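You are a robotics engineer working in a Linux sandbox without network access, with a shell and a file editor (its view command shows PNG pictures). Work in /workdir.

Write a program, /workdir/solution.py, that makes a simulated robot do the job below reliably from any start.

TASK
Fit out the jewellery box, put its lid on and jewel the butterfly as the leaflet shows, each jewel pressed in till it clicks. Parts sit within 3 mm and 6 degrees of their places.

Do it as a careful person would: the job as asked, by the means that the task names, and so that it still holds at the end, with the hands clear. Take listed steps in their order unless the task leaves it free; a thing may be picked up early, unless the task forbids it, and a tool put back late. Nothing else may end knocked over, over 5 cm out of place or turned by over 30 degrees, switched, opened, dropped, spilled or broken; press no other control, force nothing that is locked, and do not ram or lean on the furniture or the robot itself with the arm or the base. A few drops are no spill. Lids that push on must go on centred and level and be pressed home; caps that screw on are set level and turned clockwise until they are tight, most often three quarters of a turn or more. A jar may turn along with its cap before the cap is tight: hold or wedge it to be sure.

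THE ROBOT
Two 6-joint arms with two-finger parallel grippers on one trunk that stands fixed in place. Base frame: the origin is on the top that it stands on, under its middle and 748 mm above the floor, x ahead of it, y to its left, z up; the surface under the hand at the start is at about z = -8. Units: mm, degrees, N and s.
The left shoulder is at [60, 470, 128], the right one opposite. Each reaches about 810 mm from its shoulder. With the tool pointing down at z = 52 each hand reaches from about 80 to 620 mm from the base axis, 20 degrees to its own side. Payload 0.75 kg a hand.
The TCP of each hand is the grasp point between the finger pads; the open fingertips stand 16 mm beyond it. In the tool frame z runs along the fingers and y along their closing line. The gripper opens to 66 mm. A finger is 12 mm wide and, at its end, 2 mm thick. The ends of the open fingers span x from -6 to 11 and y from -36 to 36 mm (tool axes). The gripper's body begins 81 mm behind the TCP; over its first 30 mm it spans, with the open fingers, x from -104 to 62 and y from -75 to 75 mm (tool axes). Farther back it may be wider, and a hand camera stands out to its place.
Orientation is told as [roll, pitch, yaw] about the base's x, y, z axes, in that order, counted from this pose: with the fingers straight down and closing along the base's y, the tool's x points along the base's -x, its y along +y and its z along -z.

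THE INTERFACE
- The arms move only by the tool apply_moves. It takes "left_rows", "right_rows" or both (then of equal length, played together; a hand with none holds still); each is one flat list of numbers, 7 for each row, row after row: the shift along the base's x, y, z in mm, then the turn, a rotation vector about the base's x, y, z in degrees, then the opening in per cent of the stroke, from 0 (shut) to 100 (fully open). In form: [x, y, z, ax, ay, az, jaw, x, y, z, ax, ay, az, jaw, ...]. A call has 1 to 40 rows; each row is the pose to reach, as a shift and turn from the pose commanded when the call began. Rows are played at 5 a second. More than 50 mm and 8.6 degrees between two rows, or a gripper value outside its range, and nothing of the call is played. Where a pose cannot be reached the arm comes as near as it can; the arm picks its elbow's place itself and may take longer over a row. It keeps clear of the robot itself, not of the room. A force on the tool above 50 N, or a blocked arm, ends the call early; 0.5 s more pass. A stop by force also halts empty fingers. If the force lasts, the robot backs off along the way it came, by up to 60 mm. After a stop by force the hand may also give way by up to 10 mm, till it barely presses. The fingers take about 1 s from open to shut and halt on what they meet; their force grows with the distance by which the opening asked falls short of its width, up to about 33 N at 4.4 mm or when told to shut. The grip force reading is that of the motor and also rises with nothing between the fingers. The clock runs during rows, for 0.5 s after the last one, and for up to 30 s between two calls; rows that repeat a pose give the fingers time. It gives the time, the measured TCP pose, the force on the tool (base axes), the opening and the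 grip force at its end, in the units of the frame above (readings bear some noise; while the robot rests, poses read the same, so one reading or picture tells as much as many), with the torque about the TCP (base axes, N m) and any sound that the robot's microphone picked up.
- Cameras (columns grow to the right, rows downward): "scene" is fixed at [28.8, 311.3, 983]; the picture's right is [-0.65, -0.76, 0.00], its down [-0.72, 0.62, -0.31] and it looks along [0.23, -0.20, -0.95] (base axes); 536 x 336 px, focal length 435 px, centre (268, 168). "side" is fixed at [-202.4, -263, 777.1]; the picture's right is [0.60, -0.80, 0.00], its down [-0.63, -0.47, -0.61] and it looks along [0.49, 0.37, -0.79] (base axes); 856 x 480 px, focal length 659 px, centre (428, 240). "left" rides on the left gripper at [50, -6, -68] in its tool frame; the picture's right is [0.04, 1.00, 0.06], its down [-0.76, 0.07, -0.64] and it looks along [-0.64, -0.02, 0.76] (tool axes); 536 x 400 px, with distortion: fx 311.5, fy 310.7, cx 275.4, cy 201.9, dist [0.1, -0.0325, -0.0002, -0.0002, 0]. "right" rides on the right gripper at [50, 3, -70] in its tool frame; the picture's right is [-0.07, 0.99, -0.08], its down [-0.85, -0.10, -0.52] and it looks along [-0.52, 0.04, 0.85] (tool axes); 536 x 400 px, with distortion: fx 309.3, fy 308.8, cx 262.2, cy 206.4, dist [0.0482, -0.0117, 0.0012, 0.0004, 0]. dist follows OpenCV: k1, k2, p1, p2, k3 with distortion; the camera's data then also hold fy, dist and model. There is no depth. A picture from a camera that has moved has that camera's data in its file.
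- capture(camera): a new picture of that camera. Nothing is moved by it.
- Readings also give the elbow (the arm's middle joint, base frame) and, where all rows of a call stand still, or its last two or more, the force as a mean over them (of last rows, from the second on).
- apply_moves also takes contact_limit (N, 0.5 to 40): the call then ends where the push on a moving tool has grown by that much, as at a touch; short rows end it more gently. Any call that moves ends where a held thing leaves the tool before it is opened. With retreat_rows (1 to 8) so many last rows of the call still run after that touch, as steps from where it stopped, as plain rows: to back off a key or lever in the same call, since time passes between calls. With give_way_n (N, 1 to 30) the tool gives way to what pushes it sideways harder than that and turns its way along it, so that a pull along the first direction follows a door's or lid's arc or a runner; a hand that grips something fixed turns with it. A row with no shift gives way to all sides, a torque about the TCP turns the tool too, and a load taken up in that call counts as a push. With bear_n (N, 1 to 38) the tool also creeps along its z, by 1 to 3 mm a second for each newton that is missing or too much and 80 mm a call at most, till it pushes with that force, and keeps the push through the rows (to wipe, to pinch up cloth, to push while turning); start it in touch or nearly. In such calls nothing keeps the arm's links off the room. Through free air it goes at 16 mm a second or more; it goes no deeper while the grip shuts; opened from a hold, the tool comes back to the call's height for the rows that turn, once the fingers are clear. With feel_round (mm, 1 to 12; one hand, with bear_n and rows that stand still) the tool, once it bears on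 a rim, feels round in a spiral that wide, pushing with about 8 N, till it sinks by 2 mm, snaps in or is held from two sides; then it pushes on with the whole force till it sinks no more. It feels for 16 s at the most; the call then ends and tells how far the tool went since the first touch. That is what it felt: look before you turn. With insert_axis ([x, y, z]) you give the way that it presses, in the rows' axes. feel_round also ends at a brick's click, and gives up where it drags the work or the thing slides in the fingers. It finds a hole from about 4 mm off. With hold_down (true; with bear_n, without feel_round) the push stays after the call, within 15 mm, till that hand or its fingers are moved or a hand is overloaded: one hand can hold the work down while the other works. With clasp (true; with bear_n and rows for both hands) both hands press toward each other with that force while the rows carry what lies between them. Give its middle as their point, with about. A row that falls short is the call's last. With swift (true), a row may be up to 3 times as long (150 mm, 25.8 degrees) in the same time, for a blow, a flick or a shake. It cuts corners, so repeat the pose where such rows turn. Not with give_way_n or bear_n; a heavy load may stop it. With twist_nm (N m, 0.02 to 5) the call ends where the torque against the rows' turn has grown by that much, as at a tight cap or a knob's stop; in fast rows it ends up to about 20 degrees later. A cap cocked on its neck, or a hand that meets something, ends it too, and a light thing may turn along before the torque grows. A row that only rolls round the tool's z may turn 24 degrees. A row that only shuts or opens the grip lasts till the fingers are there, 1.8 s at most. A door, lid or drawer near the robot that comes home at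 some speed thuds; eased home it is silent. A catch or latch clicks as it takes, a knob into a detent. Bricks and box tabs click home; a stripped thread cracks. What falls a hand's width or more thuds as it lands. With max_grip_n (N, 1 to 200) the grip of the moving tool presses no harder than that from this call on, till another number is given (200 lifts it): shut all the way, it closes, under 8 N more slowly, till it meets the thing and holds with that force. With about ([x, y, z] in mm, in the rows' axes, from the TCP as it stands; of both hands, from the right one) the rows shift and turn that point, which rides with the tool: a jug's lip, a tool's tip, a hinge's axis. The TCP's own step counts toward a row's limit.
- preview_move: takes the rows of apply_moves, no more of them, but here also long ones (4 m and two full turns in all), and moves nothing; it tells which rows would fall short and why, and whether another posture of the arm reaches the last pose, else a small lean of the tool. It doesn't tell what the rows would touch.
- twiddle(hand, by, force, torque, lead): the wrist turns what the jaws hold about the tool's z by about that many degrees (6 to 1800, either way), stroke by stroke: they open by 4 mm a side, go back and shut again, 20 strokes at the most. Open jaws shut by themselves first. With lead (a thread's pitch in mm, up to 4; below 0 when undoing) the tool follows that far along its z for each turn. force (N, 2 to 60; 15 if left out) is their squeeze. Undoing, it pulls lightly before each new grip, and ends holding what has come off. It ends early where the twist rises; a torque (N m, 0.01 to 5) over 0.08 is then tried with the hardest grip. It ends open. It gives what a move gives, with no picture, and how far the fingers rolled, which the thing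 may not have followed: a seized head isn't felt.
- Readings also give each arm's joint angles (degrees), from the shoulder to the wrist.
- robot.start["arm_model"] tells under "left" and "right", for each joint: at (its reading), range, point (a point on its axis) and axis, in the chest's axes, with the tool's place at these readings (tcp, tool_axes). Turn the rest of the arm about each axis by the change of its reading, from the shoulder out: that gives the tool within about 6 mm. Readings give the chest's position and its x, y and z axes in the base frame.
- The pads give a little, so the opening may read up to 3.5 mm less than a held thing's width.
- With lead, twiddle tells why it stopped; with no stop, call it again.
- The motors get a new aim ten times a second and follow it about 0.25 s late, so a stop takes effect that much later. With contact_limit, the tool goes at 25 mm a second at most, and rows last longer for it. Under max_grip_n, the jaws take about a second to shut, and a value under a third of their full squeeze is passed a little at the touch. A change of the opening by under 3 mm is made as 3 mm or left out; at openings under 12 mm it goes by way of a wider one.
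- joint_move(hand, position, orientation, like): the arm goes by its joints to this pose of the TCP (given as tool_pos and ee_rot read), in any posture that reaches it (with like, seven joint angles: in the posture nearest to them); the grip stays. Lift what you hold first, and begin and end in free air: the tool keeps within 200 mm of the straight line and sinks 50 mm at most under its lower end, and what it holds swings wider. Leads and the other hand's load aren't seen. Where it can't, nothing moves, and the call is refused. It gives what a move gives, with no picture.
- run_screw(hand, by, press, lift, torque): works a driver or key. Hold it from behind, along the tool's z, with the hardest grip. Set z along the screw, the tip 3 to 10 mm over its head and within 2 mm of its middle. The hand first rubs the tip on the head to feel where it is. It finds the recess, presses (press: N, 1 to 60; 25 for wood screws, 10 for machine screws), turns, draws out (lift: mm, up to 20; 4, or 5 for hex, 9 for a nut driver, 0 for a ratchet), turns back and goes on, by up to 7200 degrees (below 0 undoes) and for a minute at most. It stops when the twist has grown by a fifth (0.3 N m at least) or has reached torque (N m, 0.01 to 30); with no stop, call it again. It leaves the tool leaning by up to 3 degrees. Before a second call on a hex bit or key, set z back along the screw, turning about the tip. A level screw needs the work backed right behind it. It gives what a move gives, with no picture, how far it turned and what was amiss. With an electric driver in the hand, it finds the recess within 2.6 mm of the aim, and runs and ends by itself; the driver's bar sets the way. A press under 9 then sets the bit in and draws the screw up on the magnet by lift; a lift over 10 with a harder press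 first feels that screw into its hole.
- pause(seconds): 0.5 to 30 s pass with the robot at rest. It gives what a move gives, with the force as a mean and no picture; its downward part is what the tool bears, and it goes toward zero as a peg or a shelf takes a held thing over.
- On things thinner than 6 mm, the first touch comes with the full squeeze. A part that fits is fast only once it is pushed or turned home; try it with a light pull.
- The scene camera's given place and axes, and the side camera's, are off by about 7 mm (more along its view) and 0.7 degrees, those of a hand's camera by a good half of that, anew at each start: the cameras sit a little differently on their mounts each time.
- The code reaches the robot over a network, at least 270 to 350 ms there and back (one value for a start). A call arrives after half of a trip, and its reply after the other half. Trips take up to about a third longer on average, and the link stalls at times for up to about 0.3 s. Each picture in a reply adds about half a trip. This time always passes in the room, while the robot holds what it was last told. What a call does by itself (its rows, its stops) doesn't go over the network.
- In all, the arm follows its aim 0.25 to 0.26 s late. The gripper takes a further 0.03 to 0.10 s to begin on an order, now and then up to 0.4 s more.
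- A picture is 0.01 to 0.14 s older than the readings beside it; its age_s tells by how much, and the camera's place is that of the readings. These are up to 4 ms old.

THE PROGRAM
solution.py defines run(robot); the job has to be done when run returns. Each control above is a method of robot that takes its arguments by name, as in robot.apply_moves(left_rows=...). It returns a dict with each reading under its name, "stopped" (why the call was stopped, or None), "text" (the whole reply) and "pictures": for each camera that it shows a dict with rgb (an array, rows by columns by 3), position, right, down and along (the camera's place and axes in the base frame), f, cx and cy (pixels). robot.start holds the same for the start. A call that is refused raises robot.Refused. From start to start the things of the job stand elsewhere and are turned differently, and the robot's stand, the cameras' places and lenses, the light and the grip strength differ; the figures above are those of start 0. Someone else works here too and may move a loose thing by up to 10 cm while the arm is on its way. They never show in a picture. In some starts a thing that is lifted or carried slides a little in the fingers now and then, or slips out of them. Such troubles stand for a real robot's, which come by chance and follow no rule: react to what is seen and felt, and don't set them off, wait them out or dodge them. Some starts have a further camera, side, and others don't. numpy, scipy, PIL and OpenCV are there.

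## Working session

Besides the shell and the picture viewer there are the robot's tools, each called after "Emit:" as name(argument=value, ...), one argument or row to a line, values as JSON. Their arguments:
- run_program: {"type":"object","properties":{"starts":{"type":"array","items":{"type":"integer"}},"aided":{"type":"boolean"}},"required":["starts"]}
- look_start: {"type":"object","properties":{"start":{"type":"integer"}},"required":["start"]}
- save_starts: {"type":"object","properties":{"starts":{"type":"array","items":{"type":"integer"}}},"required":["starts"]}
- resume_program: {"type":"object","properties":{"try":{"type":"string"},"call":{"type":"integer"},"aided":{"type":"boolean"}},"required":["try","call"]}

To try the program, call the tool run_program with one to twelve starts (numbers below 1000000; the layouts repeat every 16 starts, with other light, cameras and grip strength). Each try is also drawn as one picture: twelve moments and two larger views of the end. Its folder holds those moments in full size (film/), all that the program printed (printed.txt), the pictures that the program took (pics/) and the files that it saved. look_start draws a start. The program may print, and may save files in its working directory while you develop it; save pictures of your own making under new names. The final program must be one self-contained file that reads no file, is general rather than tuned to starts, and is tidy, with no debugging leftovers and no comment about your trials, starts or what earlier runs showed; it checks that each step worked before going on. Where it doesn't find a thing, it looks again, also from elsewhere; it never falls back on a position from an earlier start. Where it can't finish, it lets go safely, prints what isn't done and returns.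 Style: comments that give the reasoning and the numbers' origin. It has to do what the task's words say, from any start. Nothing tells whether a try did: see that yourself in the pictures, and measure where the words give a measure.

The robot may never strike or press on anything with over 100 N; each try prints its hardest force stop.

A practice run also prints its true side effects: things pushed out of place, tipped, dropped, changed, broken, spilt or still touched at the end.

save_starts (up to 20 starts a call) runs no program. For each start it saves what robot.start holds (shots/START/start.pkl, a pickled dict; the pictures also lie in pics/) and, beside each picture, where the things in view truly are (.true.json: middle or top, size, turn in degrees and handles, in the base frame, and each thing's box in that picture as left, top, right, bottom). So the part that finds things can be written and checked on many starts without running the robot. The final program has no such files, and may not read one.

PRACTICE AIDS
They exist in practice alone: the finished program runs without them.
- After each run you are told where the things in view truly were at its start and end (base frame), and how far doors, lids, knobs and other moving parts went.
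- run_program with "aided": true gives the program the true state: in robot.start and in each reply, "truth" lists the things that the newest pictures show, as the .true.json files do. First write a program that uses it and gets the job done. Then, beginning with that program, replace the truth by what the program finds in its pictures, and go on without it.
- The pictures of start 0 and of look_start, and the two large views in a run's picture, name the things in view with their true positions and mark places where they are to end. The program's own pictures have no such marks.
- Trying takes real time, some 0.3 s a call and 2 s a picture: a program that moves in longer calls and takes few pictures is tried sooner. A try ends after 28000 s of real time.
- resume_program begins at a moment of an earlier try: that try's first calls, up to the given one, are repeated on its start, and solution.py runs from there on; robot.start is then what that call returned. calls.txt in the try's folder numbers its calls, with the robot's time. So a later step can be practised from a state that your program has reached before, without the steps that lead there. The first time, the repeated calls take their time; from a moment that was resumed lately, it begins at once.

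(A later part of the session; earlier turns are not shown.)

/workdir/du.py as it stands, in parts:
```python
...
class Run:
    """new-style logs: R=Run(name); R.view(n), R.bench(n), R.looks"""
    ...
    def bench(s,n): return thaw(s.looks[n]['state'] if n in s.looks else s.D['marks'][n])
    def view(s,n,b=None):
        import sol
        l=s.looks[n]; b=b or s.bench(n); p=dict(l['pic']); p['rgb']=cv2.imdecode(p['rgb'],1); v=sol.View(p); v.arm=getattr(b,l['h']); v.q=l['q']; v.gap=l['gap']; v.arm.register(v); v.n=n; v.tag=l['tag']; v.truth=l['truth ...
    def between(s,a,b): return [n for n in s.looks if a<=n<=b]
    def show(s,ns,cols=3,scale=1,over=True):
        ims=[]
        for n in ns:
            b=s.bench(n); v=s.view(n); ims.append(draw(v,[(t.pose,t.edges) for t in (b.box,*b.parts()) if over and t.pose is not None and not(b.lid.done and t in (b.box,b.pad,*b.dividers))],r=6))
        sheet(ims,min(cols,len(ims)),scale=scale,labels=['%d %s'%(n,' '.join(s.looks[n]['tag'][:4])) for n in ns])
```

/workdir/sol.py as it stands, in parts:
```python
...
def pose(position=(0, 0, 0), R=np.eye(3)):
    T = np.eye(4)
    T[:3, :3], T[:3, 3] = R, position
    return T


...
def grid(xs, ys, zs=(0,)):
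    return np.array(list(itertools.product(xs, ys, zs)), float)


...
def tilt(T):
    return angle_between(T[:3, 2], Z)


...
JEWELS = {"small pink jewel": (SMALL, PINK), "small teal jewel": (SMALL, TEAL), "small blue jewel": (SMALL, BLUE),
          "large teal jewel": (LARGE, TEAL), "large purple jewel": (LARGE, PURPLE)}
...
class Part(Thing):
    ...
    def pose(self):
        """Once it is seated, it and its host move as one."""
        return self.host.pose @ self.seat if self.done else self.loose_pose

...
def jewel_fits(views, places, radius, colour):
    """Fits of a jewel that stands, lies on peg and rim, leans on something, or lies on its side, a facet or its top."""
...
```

```bash
cd /workdir && export OMP_NUM_THREADS=1 && cat du.py | head -80; cat t44.py; cat dev_log.py
```

```text
import pickle,cv2,numpy as np
np.set_printoptions(precision=2,suppress=True,linewidth=200)
def load(r): return pickle.load(open(f'runs/{r}/log.pkl','rb'))
def sheet(ims,cols,out='v/a.png',scale=1,labels=None):
    o=[]
    for i,im in enumerate(ims):
        im=np.ascontiguousarray(np.clip(im,0,255).astype(np.uint8))
        if im.ndim==2: im=np.dstack([im]*3)
        if scale!=1: im=cv2.resize(im,None,fx=scale,fy=scale,interpolation=cv2.INTER_CUBIC if scale>1 else cv2.INTER_AREA)
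        im=im.copy(); cv2.putText(im,str(labels[i] if labels is not None else i),(3,14),0,0.45,(255,0,0),1); o.append(im)
    H=max(i.shape[0] for i in o); W=max(i.shape[1] for i in o)
    o=[np.pad(i,((0,H-i.shape[0]),(0,W-i.shape[1]),(0,0))) for i in o]
    while len(o)%cols: o.append(o[0]*0)
    cv2.imwrite(out,np.vstack([np.hstack(o[i:i+cols]) for i in range(0,len(o),cols)])[...,::-1])
class FR:
    def __init__(s,st): s.start=st
def replay(run,start=None):
    """bench + views of a run (final errors)"""
    import sol
    D=load(run); s=int(run.split('start')[1].split('_')[0]) if start is None else start
    b=sol.Bench(FR(pickle.load(open(f'shots/{s%16}/start.pkl','rb')))); st=D['state']; b.table=st['table']
    for a in b.arms: vars(a).update(st['arms'][a.name])
    for a in b.arms:
        if len(a.errors)==15: a.errors=np.insert(a.errors,9,[0,0,0])
    for t,p in zip(b.things,st['poses']): t.pose=p
    V={}
    for l in D['log']:
        if l['kind']!='look': continue
        p=dict(l['pic']); p['rgb']=cv2.imdecode(p['rgb'],1); v=sol.View(p); v.arm=getattr(b,l['h']); v.q=l['q']; v.gap=l['gap']; v.arm.register(v); v.n=l['n']; v.tag=l['tag']; v.truth=l['truth']; V[v.n]=v
    return b,V,D
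def draw(v,items,s=1,r=10):
    from sol import apply,inverse
    im=cv2.resize(v.rgb,None,fx=s,fy=s,interpolation=cv2.INTER_CUBIC)
    for T,edges in items:
        P=edges(apply(inverse(T),v.pose[:3,3]))[0] if callable(edges) else edges
        for u in v.project(apply(T,P)): cv2.circle(im,tuple(np.round(((np.clip(u,-999,999)+.5)*s-.5)*16).astype(int)),r,(255,255,0),-1,cv2.LINE_AA,4)
    return im
def crop(im,v,p,w,s=1):
    u=v.project(np.asarray(p,float)); return cv2.getRectSubPix(np.float32(im),(int(w*s),int(w*s)),tuple(map(float,(u+.5)*s-.5)))
def world(b,D,V=None):
    """truth frame -> my frame, from box and lid; and the truth list"""
    from sol import heading,wrap,pose,rot_z
    tr=[l for l in D['log'] if l['kind']=='scene'][0]; g=lambda s:[t for t in tr['truth'] if s in t['name']]
    box=g('box')[0]; a=[wrap(heading(b.box.pose[:3,0])-box['yaw'],180)]
    if g('lid'):
        lid=g('lid')[0]; a+=[wrap(heading(b.lid.pose[:3,0])-lid['yaw'])]+[heading(b.lid.pose[:3,3]-b.box.pose[:3,3])-heading(np.subtract(lid['centre'],box['centre']))]*2
    a=np.mean(a); return pose(b.box.pose[:3,3]-rot_z(a)@(*box['centre'][:2],box['foot_top_z'][0]),rot_z(a)),tr['truth'],tr['n']
S16=(17,18,19,20,21,22,25,26,29,30)
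import io
def thaw(st):
    import sol
    class U(pickle.Unpickler):
        def persistent_load(s,k): return getattr(sol,k,None)
    return U(io.BytesIO(st)).load()
class Run:
    """new-style logs: R=Run(name); R.view(n), R.bench(n), R.looks"""
    def __init__(s,r):
        s.D=load(r); s.looks={l['n']:l for l in s.D['log'] if l['kind']=='look'}; s.calls={l['n']:l for l in s.D['log']}
    def bench(s,n): return thaw(s.looks[n]['state'] if n in s.looks else s.D['marks'][n])
    def view(s,n,b=None):
        import sol
        l=s.looks[n]; b=b or s.bench(n); p=dict(l['pic']); p['rgb']=cv2.imdecode(p['rgb'],1); v=sol.View(p); v.arm=getattr(b,l['h']); v.q=l['q']; v.gap=l['gap']; v.arm.register(v); v.n=n; v.tag=l['tag']; v.truth=l['truth']; return v
    def between(s,a,b): return [n for n in s.looks if a<=n<=b]
    def show(s,ns,cols=3,scale=1,over=True):
        ims=[]
        for n in ns:
            b=s.bench(n); v=s.view(n); ims.append(draw(v,[(t.pose,t.edges) for t in (b.box,*b.parts()) if over and t.pose is not None and not(b.lid.done and t in (b.box,b.pad,*b.dividers))],r=6))
        sheet(ims,min(cols,len(ims)),scale=scale,labels=['%d %s'%(n,' '.join(s.looks[n]['tag'][:4])) for n in ns])
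# crops round the part in work: run:call ...
from du import *; from sol import *; import sys
ims=[];L=[];RR={}
for a in sys.argv[1:]:
    r,n=a.split(':'); n=int(n); R=RR.get(r) or RR.setdefault(r,Run(r)); b=R.bench(n); v=R.view(n,b)
    P=[p for p in b.parts() if p.host is not None and not p.done]; p=min(P,key=lambda p:norm(v.project(p.pose[:3,3])-(268,150)))
    w=50*v.focal[0]/norm(p.pose[:3,3]-v.pose[:3,3]); s=4
    for it in ([],[(p.pose,p.edges)]):
        ims.append(cv2.resize(crop(draw(v,it,s,20),v,p.pose[:3,3],w,s),(260,260))); L.append(a[-6:])
sheet(ims,6,labels=L)
import pickle, time, traceback, zlib, base64, io, sys
np.set_printoptions(precision=1, suppress=True, linewidth=200)
LOG, MARKS, NOTES = [], {}, []
class Spy:
    def __init__(s, robot):
        s.r = robot; s.start = robot.start; s.Refused = robot.Refused; s.truth = robot.start.get('truth'); s.n = 0; s.t = 0
    def __getattr__(s, k):
        f = getattr(s.r, k)
        def g(**a):
            r = f(**a); s.n += 1; s.t = r.get('time_s', s.t)
            if k == 'capture': s.pic = r['pictures'][a['camera']]; s.truth = r.get('truth')
            else:
                LOG.append(dict(kind=k, n=s.n, args=a, tag=tags(), r={x: y for x, y in r.items() if x not in ('pictures', 'truth')}))
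                for x in r['text'].split('\n'):
                    if 'heard' in x: note(x)
                if r['stopped']: note('STOPPED', r['stopped'], tags())
            return r
        return g
def tags():
    f = sys._getframe(2); tag = []
    while f and len(tag) < 7:
        if f.f_code.co_name not in ('wrapped', 'play', 'follow'): tag.append(f.f_code.co_name)
        f = f.f_back
    return tag
def note(*a):
    NOTES.append('%d %.0fs ' % (SPY.n, SPY.t) + ' '.join('%.2f' % x if isinstance(x, float) else str(x) for x in a))
_look = Arm.look
def look(self):
    v = _look(self)
    p = dict(self.robot.pic); p['rgb'] = cv2.imencode('.png', np.asarray(p['rgb']))[1]
    v.n = self.robot.n
    LOG.append(dict(kind='look', n=self.robot.n, h=self.name, pic=p, truth=self.robot.truth, q=v.q, gap=v.gap, pose=v.pose, tag=tags(), state=freeze(BENCH)))
    return v
Arm.look = look
class Freezer(pickle.Pickler):
    def persistent_id(s, o):
        if isinstance(o, Spy): return 'SPY'
        if isinstance(o, View): return 'NOTHING'
        if isinstance(o, type) and globals().get(o.__name__) is o and o.__module__ == Arm.__module__: return o.__name__
class Thawer(pickle.Unpickler):
    def persistent_load(s, k): return globals().get(k)
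def freeze(b):
    f = io.BytesIO(); s, b.sightings = b.sightings, []; Freezer(f).dump(b); b.sightings = s; return f.getvalue()
def mark(b, label=''):
    MARKS[b.robot.n] = freeze(b); note('MARK', label)
def dump(b):
    mark(b, 'end'); pickle.dump(dict(log=LOG, marks=MARKS), open('log.pkl', 'wb')); open('notes.txt', 'w').write('\n'.join(NOTES) + '\n')
def begin(robot):
    global SPY, BENCH
    SPY = Spy(robot)
    if 'RESUME' in globals():
        SPY.n = RESUME[0]; BENCH = Thawer(io.BytesIO(zlib.decompress(base64.b64decode(RESUME[1])))).load()
    else: BENCH = Fitter(SPY)
    return BENCH
def tru(part):
    T = [t for t in SPY.truth or [] if t['name'].endswith(part.name)]
    if not T or part.pose is None: return ''
    t = min(T, key=lambda t: norm(t['centre'] - part.pose[:3, 3]))
    return 'TRUE %s %s y%d t%d' % (t['name'][:9], np.array(t['centre'], int), t['yaw'], t['tilt'])
def where(p): return 'None' if p.pose is None else '%s y%.0f t%.0f' % (p.pose[:3, 3], heading(p.pose[:3, 0]), tilt(p.pose))
def watch(cls, name, after, before=lambda *a, **k: None):
    f = getattr(cls, name)
    def wrapped(*a, **k):
        m = before(*a, **k); r = f(*a, **k); note(name, *after(r, m, *a, **k)); return r
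    setattr(cls, name, wrapped)
_best_fit = best_fit
def best_fit(fits, least):
    global LAST
    f = _best_fit(fits, least); g = f or max(fits, key=lambda f: f.share, default=None)
    LAST = g and '%.2f/%d %s' % (g.share, g.found, g.values[:6]); return f
_trouble = Trouble.__init__
def trouble_init(s, *a): note('TROUBLE', *a); _trouble(s, *a)
Trouble.__init__ = trouble_init
watch(Thing, 'track', lambda r, m, t, v, d, *_: (t.name, d, r or 'FAILED', LAST))
watch(Stock, 'find_clasp', lambda r, m, b: (np.array([b.box.clasp_votes(v) * 10 for t, v, _ in b.sightings if t is b.box]),))
watch(Part, 'in_host', lambda r, m, *a: (LAST,)); watch(Jewel, 'in_host', lambda r, m, *a: (LAST,))
watch(Arm, 'lower', lambda r, m, a, T, *_: ('from', m, 'to', (apply(a.tool(), TIP) - apply(T, TIP)) @ rot_z(heading(T[:3, 0])), 'push', a.push), lambda a, T, *_: (apply(a.tool(), TIP) - apply(T, TIP)) @ rot_z(heading(T[:3, 0])))
watch(Stock, 'inspect', lambda r, m, b, p, a: (a.name, r or 'FAILED', [k[:9] for k in p.kinds], where(p), tru(p), 'off %s' % p.off_seat() if p.host and norm(p.off_seat()[:3]) < 30 else ''))
watch(Stock, 'locate', lambda r, m, b, t, *a: (t.name, where(t), tru(t)))
watch(Stock, 'take_stock', lambda r, m, b, *a, **k: ('; '.join('%s %s' % (t.name, 'LOST' if t.lost else where(t)) for t in (b.board, *b.dividers) if not getattr(t, 'done', 0)), ' '.join('%s%d' % (j.pose[:2, 3].astype(int), len(j.kinds)) for j in b.jewels if not j.done)))
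watch(Planner, 'plan', lambda r, m, b, p: (r[0].name, 'lean', r[1].lean, 'at', apply(r[1].pose, TIP), 'cost', r[2].cost, 'open', r[2].opening, 'direct' if r[3] else 'VIA TABLE', '%.1fs' % (time.process_time() - m)), lambda *a: time.process_time())
watch(Fitter, 'check_hold', lambda r, m, b, a, v, **k: ('gap', a.gap, LAST, '' if r else 'UNSEEN', 'slid', (a.hold - inverse(a.grasp.pose))[:3, 3], pose_twist(a.hold @ a.grasp.pose)[3:], tru(a.load)))
watch(Fitter, 'press', lambda r, m, b, a, p: ('push', LOG[-2]['r'][a.name + '_wrist_force'][2], 'off', apply(inverse(p.host.pose @ p.seat), (a.tool() @ a.hold)[:3, 3] if a.load else apply(a.tool(), TIP) - Z * p.hull[:, 2].max()), 'clicks', int(a.clicked)))
watch(Fitter, 'push_home', lambda r, m, b, p: (p.name, 'ok' if p.pressed else 'JAMMED'))
watch(Bench, 'adjust', lambda r, m, b: (r or 'FAILED', len(b.sightings)))
```

```bash
cd /workdir && export OMP_NUM_THREADS=1 && cat > t70.py <<'E'
from du import *; from sol import *
R=Run('025_start74')
ns=R.between(494,498); print(ns)
R.show(ns,over=False,cols=2,scale=1.5)
for n in ns:
    print([ (t['name'],np.round(t['centre']),t['tilt']) for t in R.view(n).truth if 'jewel' in t['name']])
b=R.bench(498); print(b.table,b.board.pose, b.right.gains,b.left.gains)
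E
python3 t70.py; grep take_stock runs/025_start74/notes.txt
```

```text
[496, 498]
[('walnut jewellery box', array([213., 185.,  24.]), 0), ('large teal jewel', array([167.,  32.,  10.]), 0), ('large teal jewel', array([296.,  49.,  10.]), 0), ('small pink jewel', array([ 280., -227.,    9.]), 123), ('small pink jewel', array([236., 157.,  63.]), 0), ('small blue jewel', array([ 247., -125.,   14.]), 0), ('small blue jewel', array([206., -82.,  14.]), 0), ('large purple jewel', array([ 203., -165.,   15.]), 0), ('large purple jewel', array([250., -41.,  15.]), 0), ('small teal jewel', array([208., -40.,  14.]), 0), ('small teal jewel', array([ 245., -167.,   14.]), 0)]
[('walnut jewellery box', array([213., 185.,  24.]), 0), ('large teal jewel', array([167.,  32.,  10.]), 0), ('large teal jewel', array([296.,  49.,  10.]), 0), ('small pink jewel', array([ 280., -227.,    9.]), 123), ('small pink jewel', array([236., 157.,  63.]), 0), ('small blue jewel', array([ 247., -125.,   14.]), 0), ('small blue jewel', array([206., -82.,  14.]), 0), ('large purple jewel', array([ 203., -165.,   15.]), 0), ('large purple jewel', array([250., -41.,  15.]), 0), ('small teal jewel', array([208., -40.,  14.]), 0), ('small teal jewel', array([ 245., -167.,   14.]), 0)]
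-2.696334894987158 [[ -0.04   1.    -0.   280.2 ]
 [ -1.    -0.04   0.   -86.61]
 [  0.     0.     1.    -1.09]
 [  0.     0.     0.     1.  ]] [1.07 1.   0.99] [1.08 1.   1.  ]
118 310s take_stock board [279.7 -86.1  -1.5] y-93 t0; long divider [295.7 -86.8  23.7] y85 t0; short divider [357.6 -47.6  23.6] y87 t0; short divider [327.5 -46.1  23.8] y87 t0 [251 -41]1 [298  49]2 [251  36]1 [ 203 -168]1 [169  28]2 [209 -41]2 [ 245 -170]2 [207 -84]1 [ 247 -128]1 [ 279 -229]5 [ 271 -285]5 [481  85]2 [449 210]5 [503  40]1 [501   2]1
144 372s take_stock board [280.5 -86.6  -1.2] y-93 t0; long divider [296.3 -86.9  25.7] y85 t0; short divider [358.1 -47.7  23.5] y87 t0; short divider [328.2 -46.3  24.1] y87 t0 [ 203 -166]1 [251 -43]1 [209 -41]2 [253  36]1 [296  46]2 [ 245 -168]2 [169  30]2 [207 -84]1 [ 247 -126]1 [413  -1]5 [421  26]1 [417 -27]1 [439 -33]1 [433 -47]1 [ 271 -283]5 [404  26]5 [475  26]2 [ 346 -346]1 [ 279 -229]5 [ 241 -326]5 [ 324 -346]5
428 997s take_stock board [280.2 -86.6  -1.1] y-93 t0 [ 203 -166]1 [251 -43]1 [209 -41]2 [253  36]1 [296  46]2 [ 245 -168]2 [169  30]2 [207 -84]1 [ 247 -126]1 [413  -1]5 [421  26]1 [417 -27]1 [439 -33]1 [433 -47]1 [ 271 -283]5 [404  26]5 [475  26]2 [ 346 -346]1 [ 279 -229]5 [ 241 -326]5 [ 324 -346]5 [400 -44]5 [404  46]5 [ 350 -262]5 [ 281 -344]5 [182 184]5 [269 112]5 [ 314 -257]5 [447 -60]2 [497 187]2 [493 205]1
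556 1381s take_stock board [280.  -86.5  -1.2] y-92 t0 [ 203 -166]1 [251 -43]1 [209 -41]2 [296  46]2 [ 245 -168]2 [169  30]2 [207 -84]1 [ 247 -126]1 [421  26]1 [417 -27]1 [433 -47]1 [475  26]2 [447 -60]2 [497 187]2 [158 248]5 [11  3]5 [219 117]5 [239 177]5 [413   0]5 [ 354 -308]1 [443  37]5 [265 206]5 [ 312 -294]5 [271 157]5 [ 352 -327]5 [197 173]5 [ 417 -343]1 [453 -26]5 [ 390 -262]5 [326 -44]5 [158 210]5 [400 -44]5 [166 147]5 [ 271 -282]5
```

View /workdir/v/a.png

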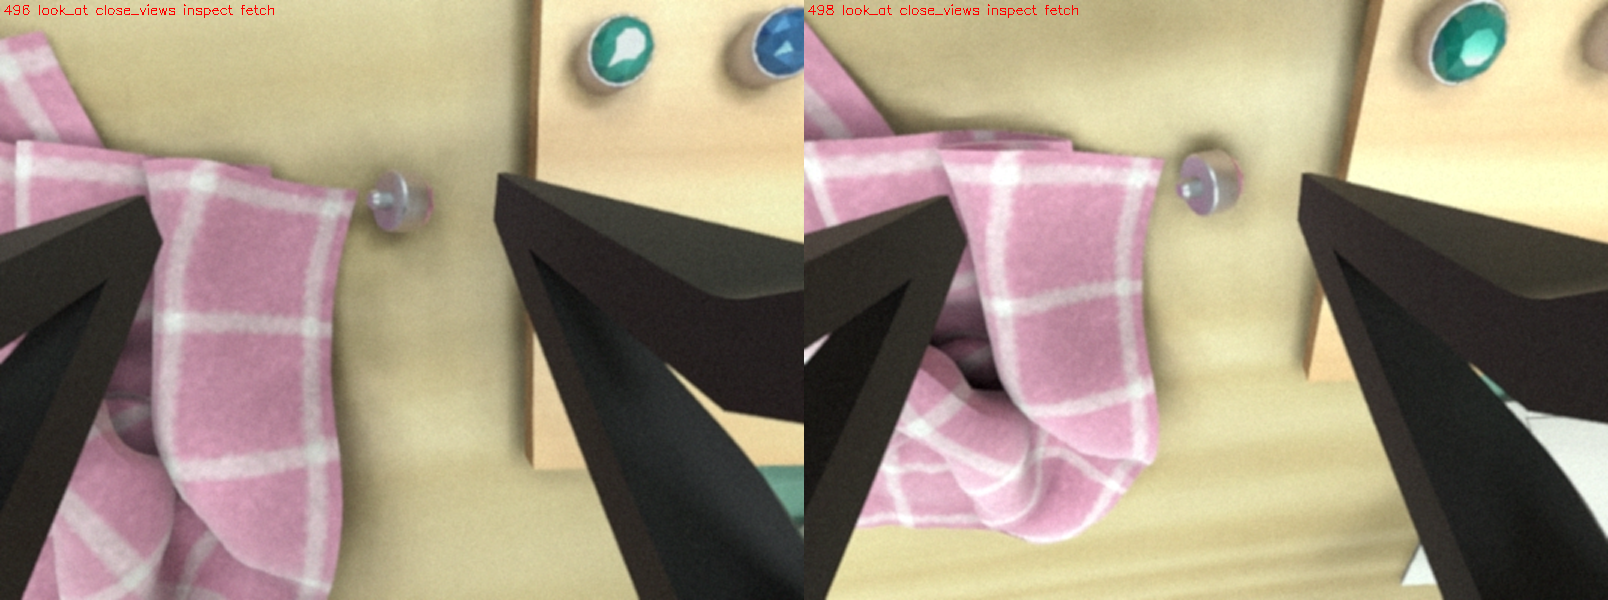

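```bash
cd /workdir && export OMP_NUM_THREADS=1 && cat > t70.py <<'E'
from du import *; from sol import *
R=Run('025_start74')
b=R.bench(498)
V=[R.view(n,b) for n in (496,498)]
for v in V: v.rgb=v.rgb*b.right.gains.astype(np.float32) if v.rgb.dtype!=np.uint8 else v.rgb
places = grid(*[np.arange(-10.5, 11, 1.5)] * 2, (-6, -3, 0, 3)) + (279.9,-229.3,13.3)
for kind in JEWELS:
    F=list(jewel_fits(V,places,*JEWELS[kind])); F.sort(key=lambda f:-f.worth)
    for f in F[:2]: print(kind,'share %.2f col %.2f worth %.2f found %d'%(f.share,f.colours,f.worth,f.found),f.pose[:3,3],tilt(f.pose))
E
python3 t70.py; cat src/30_view.py
```

```text
small pink jewel share 0.76 col 0.58 worth 0.58 found 120 [ 279.88 -228.71    8.61] 120.50720052281704
small pink jewel share 0.77 col 0.55 worth 0.58 found 119 [ 279.83 -228.7     8.68] 120.29199505114535
small teal jewel share 0.54 col 0.91 worth 0.52 found 68 [ 279.35 -235.27    6.83] 179.99998639308714
small teal jewel share 0.63 col 0.55 worth 0.47 found 98 [ 280.36 -228.76    7.51] 121.210032627291
small blue jewel share 0.54 col 0.91 worth 0.52 found 68 [ 279.35 -235.27    6.83] 179.99998639308714
small blue jewel share 0.67 col 0.59 worth 0.51 found 104 [ 280.32 -228.77    7.67] 121.25325182468791
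large teal jewel share 0.57 col 0.93 worth 0.55 found 87 [ 278.78 -227.02    5.62] 141.79459805467735
large teal jewel share 0.53 col 0.84 worth 0.49 found 88 [ 278.71 -226.      7.62] 128.45235031128215
large purple jewel share 0.57 col 0.93 worth 0.55 found 87 [ 278.78 -227.02    5.62] 141.79459805467735
large purple jewel share 0.55 col 0.85 worth 0.51 found 91 [ 278.7  -225.98    7.66] 128.48720246852295

# ---------------------------------------------------------------------------------------------
# Pictures, and fitting the edges of a known shape to them.
# ---------------------------------------------------------------------------------------------

# Kinds of edge, and the mix of red, green and blue that shows each.
ANY, BRIGHTER, REDDER, PINK, PURPLE, BLUE, TEAL = range(7)
CONTRASTS = np.array([[0, 0, 0], [0.33, 0.33, 0.33], [0.9, -0.7, 0],
                      [0.89, -1.34, 0.45], [0.5, -1.37, 0.87], [-0.64, -0.13, 0.77], [-1, 1, 0]], np.float32)
# The stones' hues as the cameras see them: log(red / green) + i log(blue / green).
HUES = {PINK: 0.54 + 0.24j, PURPLE: 0.35 + 0.55j, BLUE: -0.27 + 0.34j, TEAL: -0.68 + 0j}
GREY, DARK = "grey", "dark"


class View:
    """A picture with its lens, and the best guess of where the camera was."""

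    def __init__(self, picture):
        self.rgb = np.asarray(picture["rgb"], np.float32)
        self.focal = np.array([picture["f"], picture.get("fy", picture["f"])])
        # The given centre counts from the picture's corner, OpenCV from the first pixel's middle.
        self.centre = np.array([picture["cx"], picture["cy"]]) - 0.5
        self.dist = np.array(picture.get("dist", np.zeros(5)), float)
        axes = np.array([picture["right"], picture["down"], picture["along"]]).T
        self.pose = pose(picture["position"], Rotation.from_matrix(axes).as_matrix())
        self.free = np.ones(self.rgb.shape[:2], np.uint8)      # 0 where the hand hides the room

    def pixels(self, points):
        """Where points of the camera's frame appear; those far out of sight land off the picture."""
        depth = np.maximum(points[..., 2], 1.0)
        x, y = points[..., 0] / depth, points[..., 1] / depth
        k1, k2, p1, p2 = self.dist[:4]
        r2 = np.minimum(x * x + y * y, 2.0)
        bend = 1 + k1 * r2 + k2 * r2 * r2 + 2 * np.clip(p1 * y + p2 * x, -0.05, 0.05)
        return np.stack([x * bend + p2 * r2, y * bend + p1 * r2], -1) * self.focal + self.centre

    def trace(self, T, points, directions):
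        """The pixels of edge points of a shape at this pose in the camera's frame, and the normals to their left."""
        pixels = self.pixels(apply(T, points))
        return pixels, unit(self.pixels(apply(T, points + 0.1 * directions)) - pixels)[:, ::-1] * [1, -1]

    def project(self, points):
        return self.pixels(apply(inverse(self.pose), points))

    def shows(self, pixels):
        return sample(self.free, pixels, cv2.INTER_NEAREST) > 0

    def without(self, things):
        """The same view with these things blanked out."""
        view = copy.copy(self)
        view.free = self.free.copy()
        for thing in things:
            outline = cv2.convexHull(self.project(apply(thing.pose, thing.hull)).clip(-9999, 9999).astype(np.int32))
            cv2.fillConvexPoly(view.free, outline, 0)
            cv2.polylines(view.free, [outline], True, 0, 3)
        return view


def sample(image, pixels, how=cv2.INTER_LINEAR):
    """The image's values at an array of pixel positions; 0 outside it."""
    where = np.asarray(pixels, np.float32)
    shape = where.shape[:-1] + image.shape[2:]
    if where.size == 0:
        return np.zeros(shape, image.dtype)
    where = np.clip(where, -99, 9999).reshape(len(where) if where.ndim > 2 else 1, -1, 2)
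    return cv2.remap(image, where, None, how).reshape(shape)


def tint(rgb, colour):
    """From 0 to 1, how well pixels have a stone's colour, or are GREY or DARK like a jewel's metal back."""
    light = np.log(rgb + 20)
    hue = light[..., 0] - light[..., 1] + 1j * (light[..., 2] - light[..., 1])
    if colour == DARK:
        return np.clip(0.7 * (np.log(275) - light[..., 1]), 0, 1)
    if colour == GREY:
        return np.clip(1.2 - np.abs(hue - 0.02 - 0.05j) / 0.22, 0, 1)
    return np.clip((hue / HUES[colour]).real - 1.3 * np.abs((hue / HUES[colour]).imag), 0, 1)


def clear_step(rgb, kind):
    """How large a step has to be to count as clear: dark wood shows only faint ones, and hues go by ratios."""
    return np.where(kind >= PINK, (rgb + 20) / 8, np.sqrt(rgb.mean(-1, keepdims=True) + 20))


def slopes(rgb, seen, kind, blur):
    """A map of the steps: vectors of a length up to 1, across each. Where it may go either way, angles count twice."""
    rgb = cv2.GaussianBlur(rgb, (0, 0), 0.8)
    slope = cv2.Sobel(rgb, -1, 1, 0, scale=0.25) + 1j * cv2.Sobel(rgb, -1, 0, 1, scale=0.25)
    slope /= clear_step(rgb, kind)
    slope = (slope ** 2).mean(2) if kind == ANY else slope @ CONTRASTS[kind]
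    slope *= cv2.erode(seen.astype(np.uint8), np.ones((7, 7))) / (np.abs(slope) + 0.7)
    return cv2.GaussianBlur(np.dstack([slope.real, slope.imag]).astype(np.float32), (0, 0), blur)


def wanted_slopes(normals, signs):
    """What that map has to show at edges with these normals."""
    way = normals @ [1, 1j]
    way = np.where(signs == ANY, way ** 2, way * np.sign(signs))
    return np.c_[way.real, way.imag].astype(np.float32)


def edge_candidates(view, pixels, normals, signs, reach):
    """The steps in colour along each normal: (offsets in pixels, strengths from 0 to 1).

    A sign tells what has to rise along the normal (or, with a minus, to fall).
    """
    offsets = np.arange(-reach - 1.5, reach + 1.6, 0.5)
    line = pixels[:, None] + offsets[:, None] * normals[:, None]
    beside = normals[:, None, ::-1] * [1, -1]
    profile = sum(sample(view.rgb, line + k * beside, cv2.INTER_CUBIC) for k in (-1, 0, 1)) / 3
    step = profile[:, 3:] - profile[:, :-3]
    step /= clear_step(cv2.blur(profile, (15, 1))[:, 1:-2].clip(0), np.abs(signs)[:, None, None])
    size = np.einsum("nkc,nc->nk", step, CONTRASTS[np.abs(signs)] * np.sign(signs)[:, None])
    size = np.where(signs[:, None] == ANY, norm(step) / np.sqrt(3), size)
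    seen = view.shows(line)
    before, here, after = size[:, :-2], size[:, 1:-1], size[:, 2:]
    peak = (here > before) & (here >= after) & (here > 0.25) & seen[:, :-5] & seen[:, 5:]
    fine = 0.25 * (before - after) / np.minimum(before - 2 * here + after, -1e-6)
    strength = np.where(peak, here ** 2 / (here ** 2 + 1.0), 0)
    best = np.argsort(-strength, axis=1)[:, :5]
    return (np.take_along_axis(offsets[2:-3] + 0.25 + fine * peak, best, 1),
            np.take_along_axis(strength, best, 1))


class Fit:
    """What fit_edges found: the values, the number and the share of edges seen, and a score.

    The score fines unlikely values, so that a fit which jumps to a neighbouring edge has to explain clearly more.
    """

    def __init__(self, values, prior, found=0, sought=1):
        self.values, self.found, self.share = values, found, found / sought
        self.score = found - values @ prior @ values


def fit_edges(targets, covariance, reaches, start=None):
    """Adjust some values till the edges of shapes fall on steps in the pictures.

    A target is (view, edges, place): place(values) is the shape's pose in the camera's frame, and
    edges(eye) gives the points, directions and signs of the edges that an eye at that point of the
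    shape's frame sees. The values are expected near zero, with that covariance. Every point is drawn
    to all steps near it, softly; the reach (pixels) and the softness shrink from round to round.
    """
    prior = np.linalg.inv(covariance)
    count = len(prior)
    values = np.zeros(count) if start is None else np.array(start, float)
    for reach in reaches:
        rows, offsets, strengths = [], [], []
        for view, edges, place in targets:
            T = place(values)
            points, directions, signs = edges(inverse(T)[:3, 3])
            pixels, normals = view.trace(T, points, directions)
            keep = view.shows(pixels - 2 * normals) & view.shows(pixels + 2 * normals)
            if keep.sum() < 3:
                continue
            points, pixels, normals = points[keep], pixels[keep], normals[keep]
            moves = [view.pixels(apply(place(values + 0.01 * e), points)) - pixels for e in np.eye(count)]
            rows.append(np.einsum("kni,ni->nk", np.array(moves), normals) / 0.01)
            offset, strength = edge_candidates(view, pixels, normals, signs[keep], reach)
            offsets.append(offset)
            strengths.append(strength)
        if not rows:
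            return Fit(values, prior)
        rows, offsets, strengths = np.vstack(rows), np.vstack(offsets), np.vstack(strengths)
        change = np.zeros(count)
        for softness in np.geomspace(reach / 2, reach / 4, 8):
            miss = offsets - (rows @ change)[:, None]
            pull = strengths * np.exp(-0.5 * (miss / softness) ** 2)
            pull /= pull.sum(1, keepdims=True) + 0.3
            # Neighbouring points err together, so each counts as if it were a pixel or more off.
            pull /= max(softness, 1.0) ** 2
            information = rows.T @ (rows * pull.sum(1, keepdims=True))
            change = np.linalg.solve(information + prior, rows.T @ (pull * offsets).sum(1) - prior @ values)
        values = values + change
    hits = (np.abs(offsets - (rows @ change)[:, None]) < 1.0) & (strengths > 0.1)
    return Fit(values, prior, hits.any(1).sum(), len(rows))


def line_edges(corners, sign=ANY, spacing=4.0, closed=False):
    """Edge points along a chain of corners. The sign tells what is more on the left of the way, as it is seen."""
    corners = np.array(corners, float)
    sides = np.diff(np.vstack([corners, corners[:closed]]), axis=0)
    ends = np.round(np.cumsum(norm(sides)) / spacing).astype(int)
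    counts = np.diff(ends, prepend=0)
    side = np.repeat(np.arange(len(sides)), counts)
    shares = 1 - (ends[side] - np.arange(len(side)) - 0.5) / counts[side]
    return corners[side] + sides[side] * shares[:, None], unit(sides)[side], np.full(len(side), sign)


def rectangle_edges(half_x, half_y, z, sign=ANY, spacing=4.0):
    corners = [(half_x, half_y, z), (-half_x, half_y, z), (-half_x, -half_y, z), (half_x, -half_y, z)]
    return line_edges(corners, sign, spacing, closed=True)


def circle_edges(centre, radius, count, sign=ANY):
    spokes = ring(1, count)
    return np.asarray(centre) + radius * spokes, np.cross(Z, spokes), np.full(count, sign)


def join(*edges):
    return tuple(np.concatenate(part) for part in zip(*edges))


def select(edges, keep):
    return tuple(part[keep] for part in edges)


def unhidden(edges, eye, blocks):
    """Those edge points that no block (lowest corner, highest corner) hides from the eye."""
    points = edges[0]
    ray = eye - points + 1e-9
    keep = np.ones(len(points), bool)
    for low, high in blocks:
        a, b = (np.add(low, 0.1) - points) / ray, (np.add(high, -0.1) - points) / ray
        keep &= np.minimum(a, b).max(1).clip(0) > np.maximum(a, b).min(1)
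    return select(edges, keep)


class Outline:
    """The outline of a convex body, given by points on it, as an eye sees it."""

    def __init__(self, points, eye):
        right = unit(np.cross(Z + 1e-4 * X, eye))
        self.eye, self.axes = eye, np.c_[right, np.cross(unit(eye), right), -unit(eye)]
        self.corners = points[cv2.convexHull(self.flat(points).astype(np.float32), returnPoints=False)[:, 0]]

    def flat(self, points):
        seen = (points - self.eye) @ self.axes
        return seen[:, :2] / seen[:, 2:] * norm(self.eye)

    def edges(self, sign, spacing):
        return line_edges(self.corners, sign, spacing, closed=True)

    def covers(self, edges):
        corners = self.flat(self.corners)
        inward = unit(np.roll(corners, -1, 0) - corners)[:, ::-1] * [-1, 1]
        return (self.flat(edges[0]) @ inward.T - (corners * inward).sum(1) > -0.01).all(1)


def level_grid(middle, cell, count):
    steps = (np.arange(count) - (count - 1) / 2) * cell
    return np.stack(np.broadcast_arrays(steps[:, None], steps, 0), -1) + middle


def top_down(view, places):
    """The picture as it lies on a grid of places, and which of them are seen."""
    pixels = view.project(places)
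    return sample(view.rgb, pixels), view.shows(pixels)


def spots(flat, places, colour, largest):
    """(strength, place) of the lone spots of a colour, up to a width, that top-down pictures agree on."""
    def disc(width):
        return cv2.getStructuringElement(cv2.MORPH_ELLIPSE, (int(width / cell) | 1,) * 2)

    cell, total = places[1, 0, 0] - places[0, 0, 0], 0
    for rgb, seen in flat:
        # Closing fills in glints and grooves, the small opening wipes out lines, the large one is the background.
        tinted = cv2.morphologyEx(np.float32(tint(rgb, colour) * seen), cv2.MORPH_CLOSE, disc(6))
        behind = cv2.dilate(cv2.erode(np.where(seen, tinted, 1), disc(largest)) * seen, disc(largest))
        total = total + (cv2.morphologyEx(tinted, cv2.MORPH_OPEN, disc(2 if colour in HUES else 10)) - behind).clip(0)
    mean = cv2.GaussianBlur(np.float32(total / (sum(seen for _, seen in flat) + 0.5)), (0, 0), largest / 8 / cell)
    peaks = np.argwhere((mean == cv2.dilate(mean, disc(0.8 * largest))) & (mean > 0.06))
    around = sample(mean, peaks[:, None, ::-1] + ring(0.62 * largest / cell, 24)[:, :2])
    return [(mean[i, j] - np.sort(rim)[-2], places[i, j]) for (i, j), rim in zip(peaks, around)]


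def scan(views, edges, middle, radius, yaws, cell, count=3):
    """The best few level poses of a shape around a point, by how well its level edges meet steps.

    Gives (score, pose) pairs. The shape's origin stays at the point's height.
    """
    points, directions, signs = select(edges, np.abs(edges[1][:, 2]) < 0.01)
    half, rim = int(radius / cell), int(norm(points[:, :2]).max() / cell) + 2
    size, width = 2 * (half + rim) + 1, 2 * half + 1
    fields = {}
    for z, kind in set(zip(points[:, 2], np.abs(signs))):
        flat = [top_down(view, level_grid(middle + Z * z, cell / 2, 2 * size)) for view in views]
        field = sum(slopes(rgb, seen, kind, 1.2) for rgb, seen in flat) / (sum(seen for _, seen in flat) + 1)[..., None]
        fields[z, kind] = cv2.split(cv2.resize(field.astype(np.float32), (size, size), interpolation=cv2.INTER_AREA))
    scores = np.zeros((len(yaws), width, width), np.float32)
    for score, yaw in zip(scores, yaws):
        corners = (points @ rot_z(yaw).T / cell).round().astype(int) + rim
        wanted = wanted_slopes((directions @ rot_z(yaw + 90).T)[:, [1, 0]], signs)
        for (i, j, _), z, sign, weights in zip(corners, points[:, 2], signs, wanted):
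            for weight, field in zip(weights, fields[z, abs(sign)]):
                score += weight * field[i:i + width, j:j + width]
    scores /= len(points)
    found = []
    for _ in range(count):
        k, i, j = np.unravel_index(scores.argmax(), scores.shape)
        found.append((scores[k, i, j], pose(np.add(middle, ((i - half) * cell, (j - half) * cell, 0)), rot_z(yaws[k]))))
        scores[max(k - 3, 0):k + 4, max(i - 3, 0):i + 4, max(j - 3, 0):j + 4] = -1
    return found


def match(views, edges, turns, places, blur):
    """For a small shape that may lie any way up: each turn at its best place, the best first."""
    middle, scores = places.mean(0), np.zeros((len(turns), len(places)))
    for view in views:
        fields, shifts = {}, (view.project(places) - view.project(middle))[:, None]
        for score, R in zip(scores, turns):
            T = inverse(view.pose) @ pose(middle, R)
            points, directions, signs = edges(inverse(T)[:3, 3])
            pixels, normals = view.trace(T, points, directions)
            wanted = wanted_slopes(normals, signs)
            for kind in set(np.abs(signs)):
                if kind not in fields:
                    fields[kind] = slopes(view.rgb, view.free, kind, blur * view.focal[0] / norm(T[:3, 3]))
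                these = np.abs(signs) == kind
                score += np.einsum("pek,ek->p", sample(fields[kind], pixels[these] + shifts), wanted[these])
            score -= 0.1 * view.shows(pixels).sum()            # or else the turn with the most edges wins
    return [pose(places[scores[k].argmax()], turns[k]) for k in np.argsort(-scores.max(1))]


def fit_pose(views, edges, T, spread, reaches, starts=((0, 0, 0),), axes=np.eye(4)):
    """Refine a shape's pose. Spread: how far it may be off along and about these axes (a pose in its own frame).

    The arm bends a little with its posture, so the pictures before the last may each be off by a millimetre.
    """
    def place(k, values):
        slip = values[6 + 2 * k:][:2] if k < len(views) - 1 else (0, 0)
        return shifted(seen[k] @ twist_pose(values[:6]) @ back, (*slip, 0))

    seen, back = [inverse(view.pose) @ T @ axes for view in views], inverse(axes)
    targets = [(view, edges, partial(place, k)) for k, view in enumerate(views)]
    covariance = np.diag(np.r_[spread, np.ones(2 * len(views) - 2)] ** 2)
    fit = max((fit_edges(targets, covariance, reaches, np.r_[start, np.zeros(len(covariance) - len(start))])
               for start in starts), key=lambda fit: fit.score)
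    # Going by way of a twist keeps rounding errors from piling up over many fits.
    fit.pose = twist_pose(pose_twist(T @ axes @ twist_pose(fit.values[:6]) @ back))
    return fit
```

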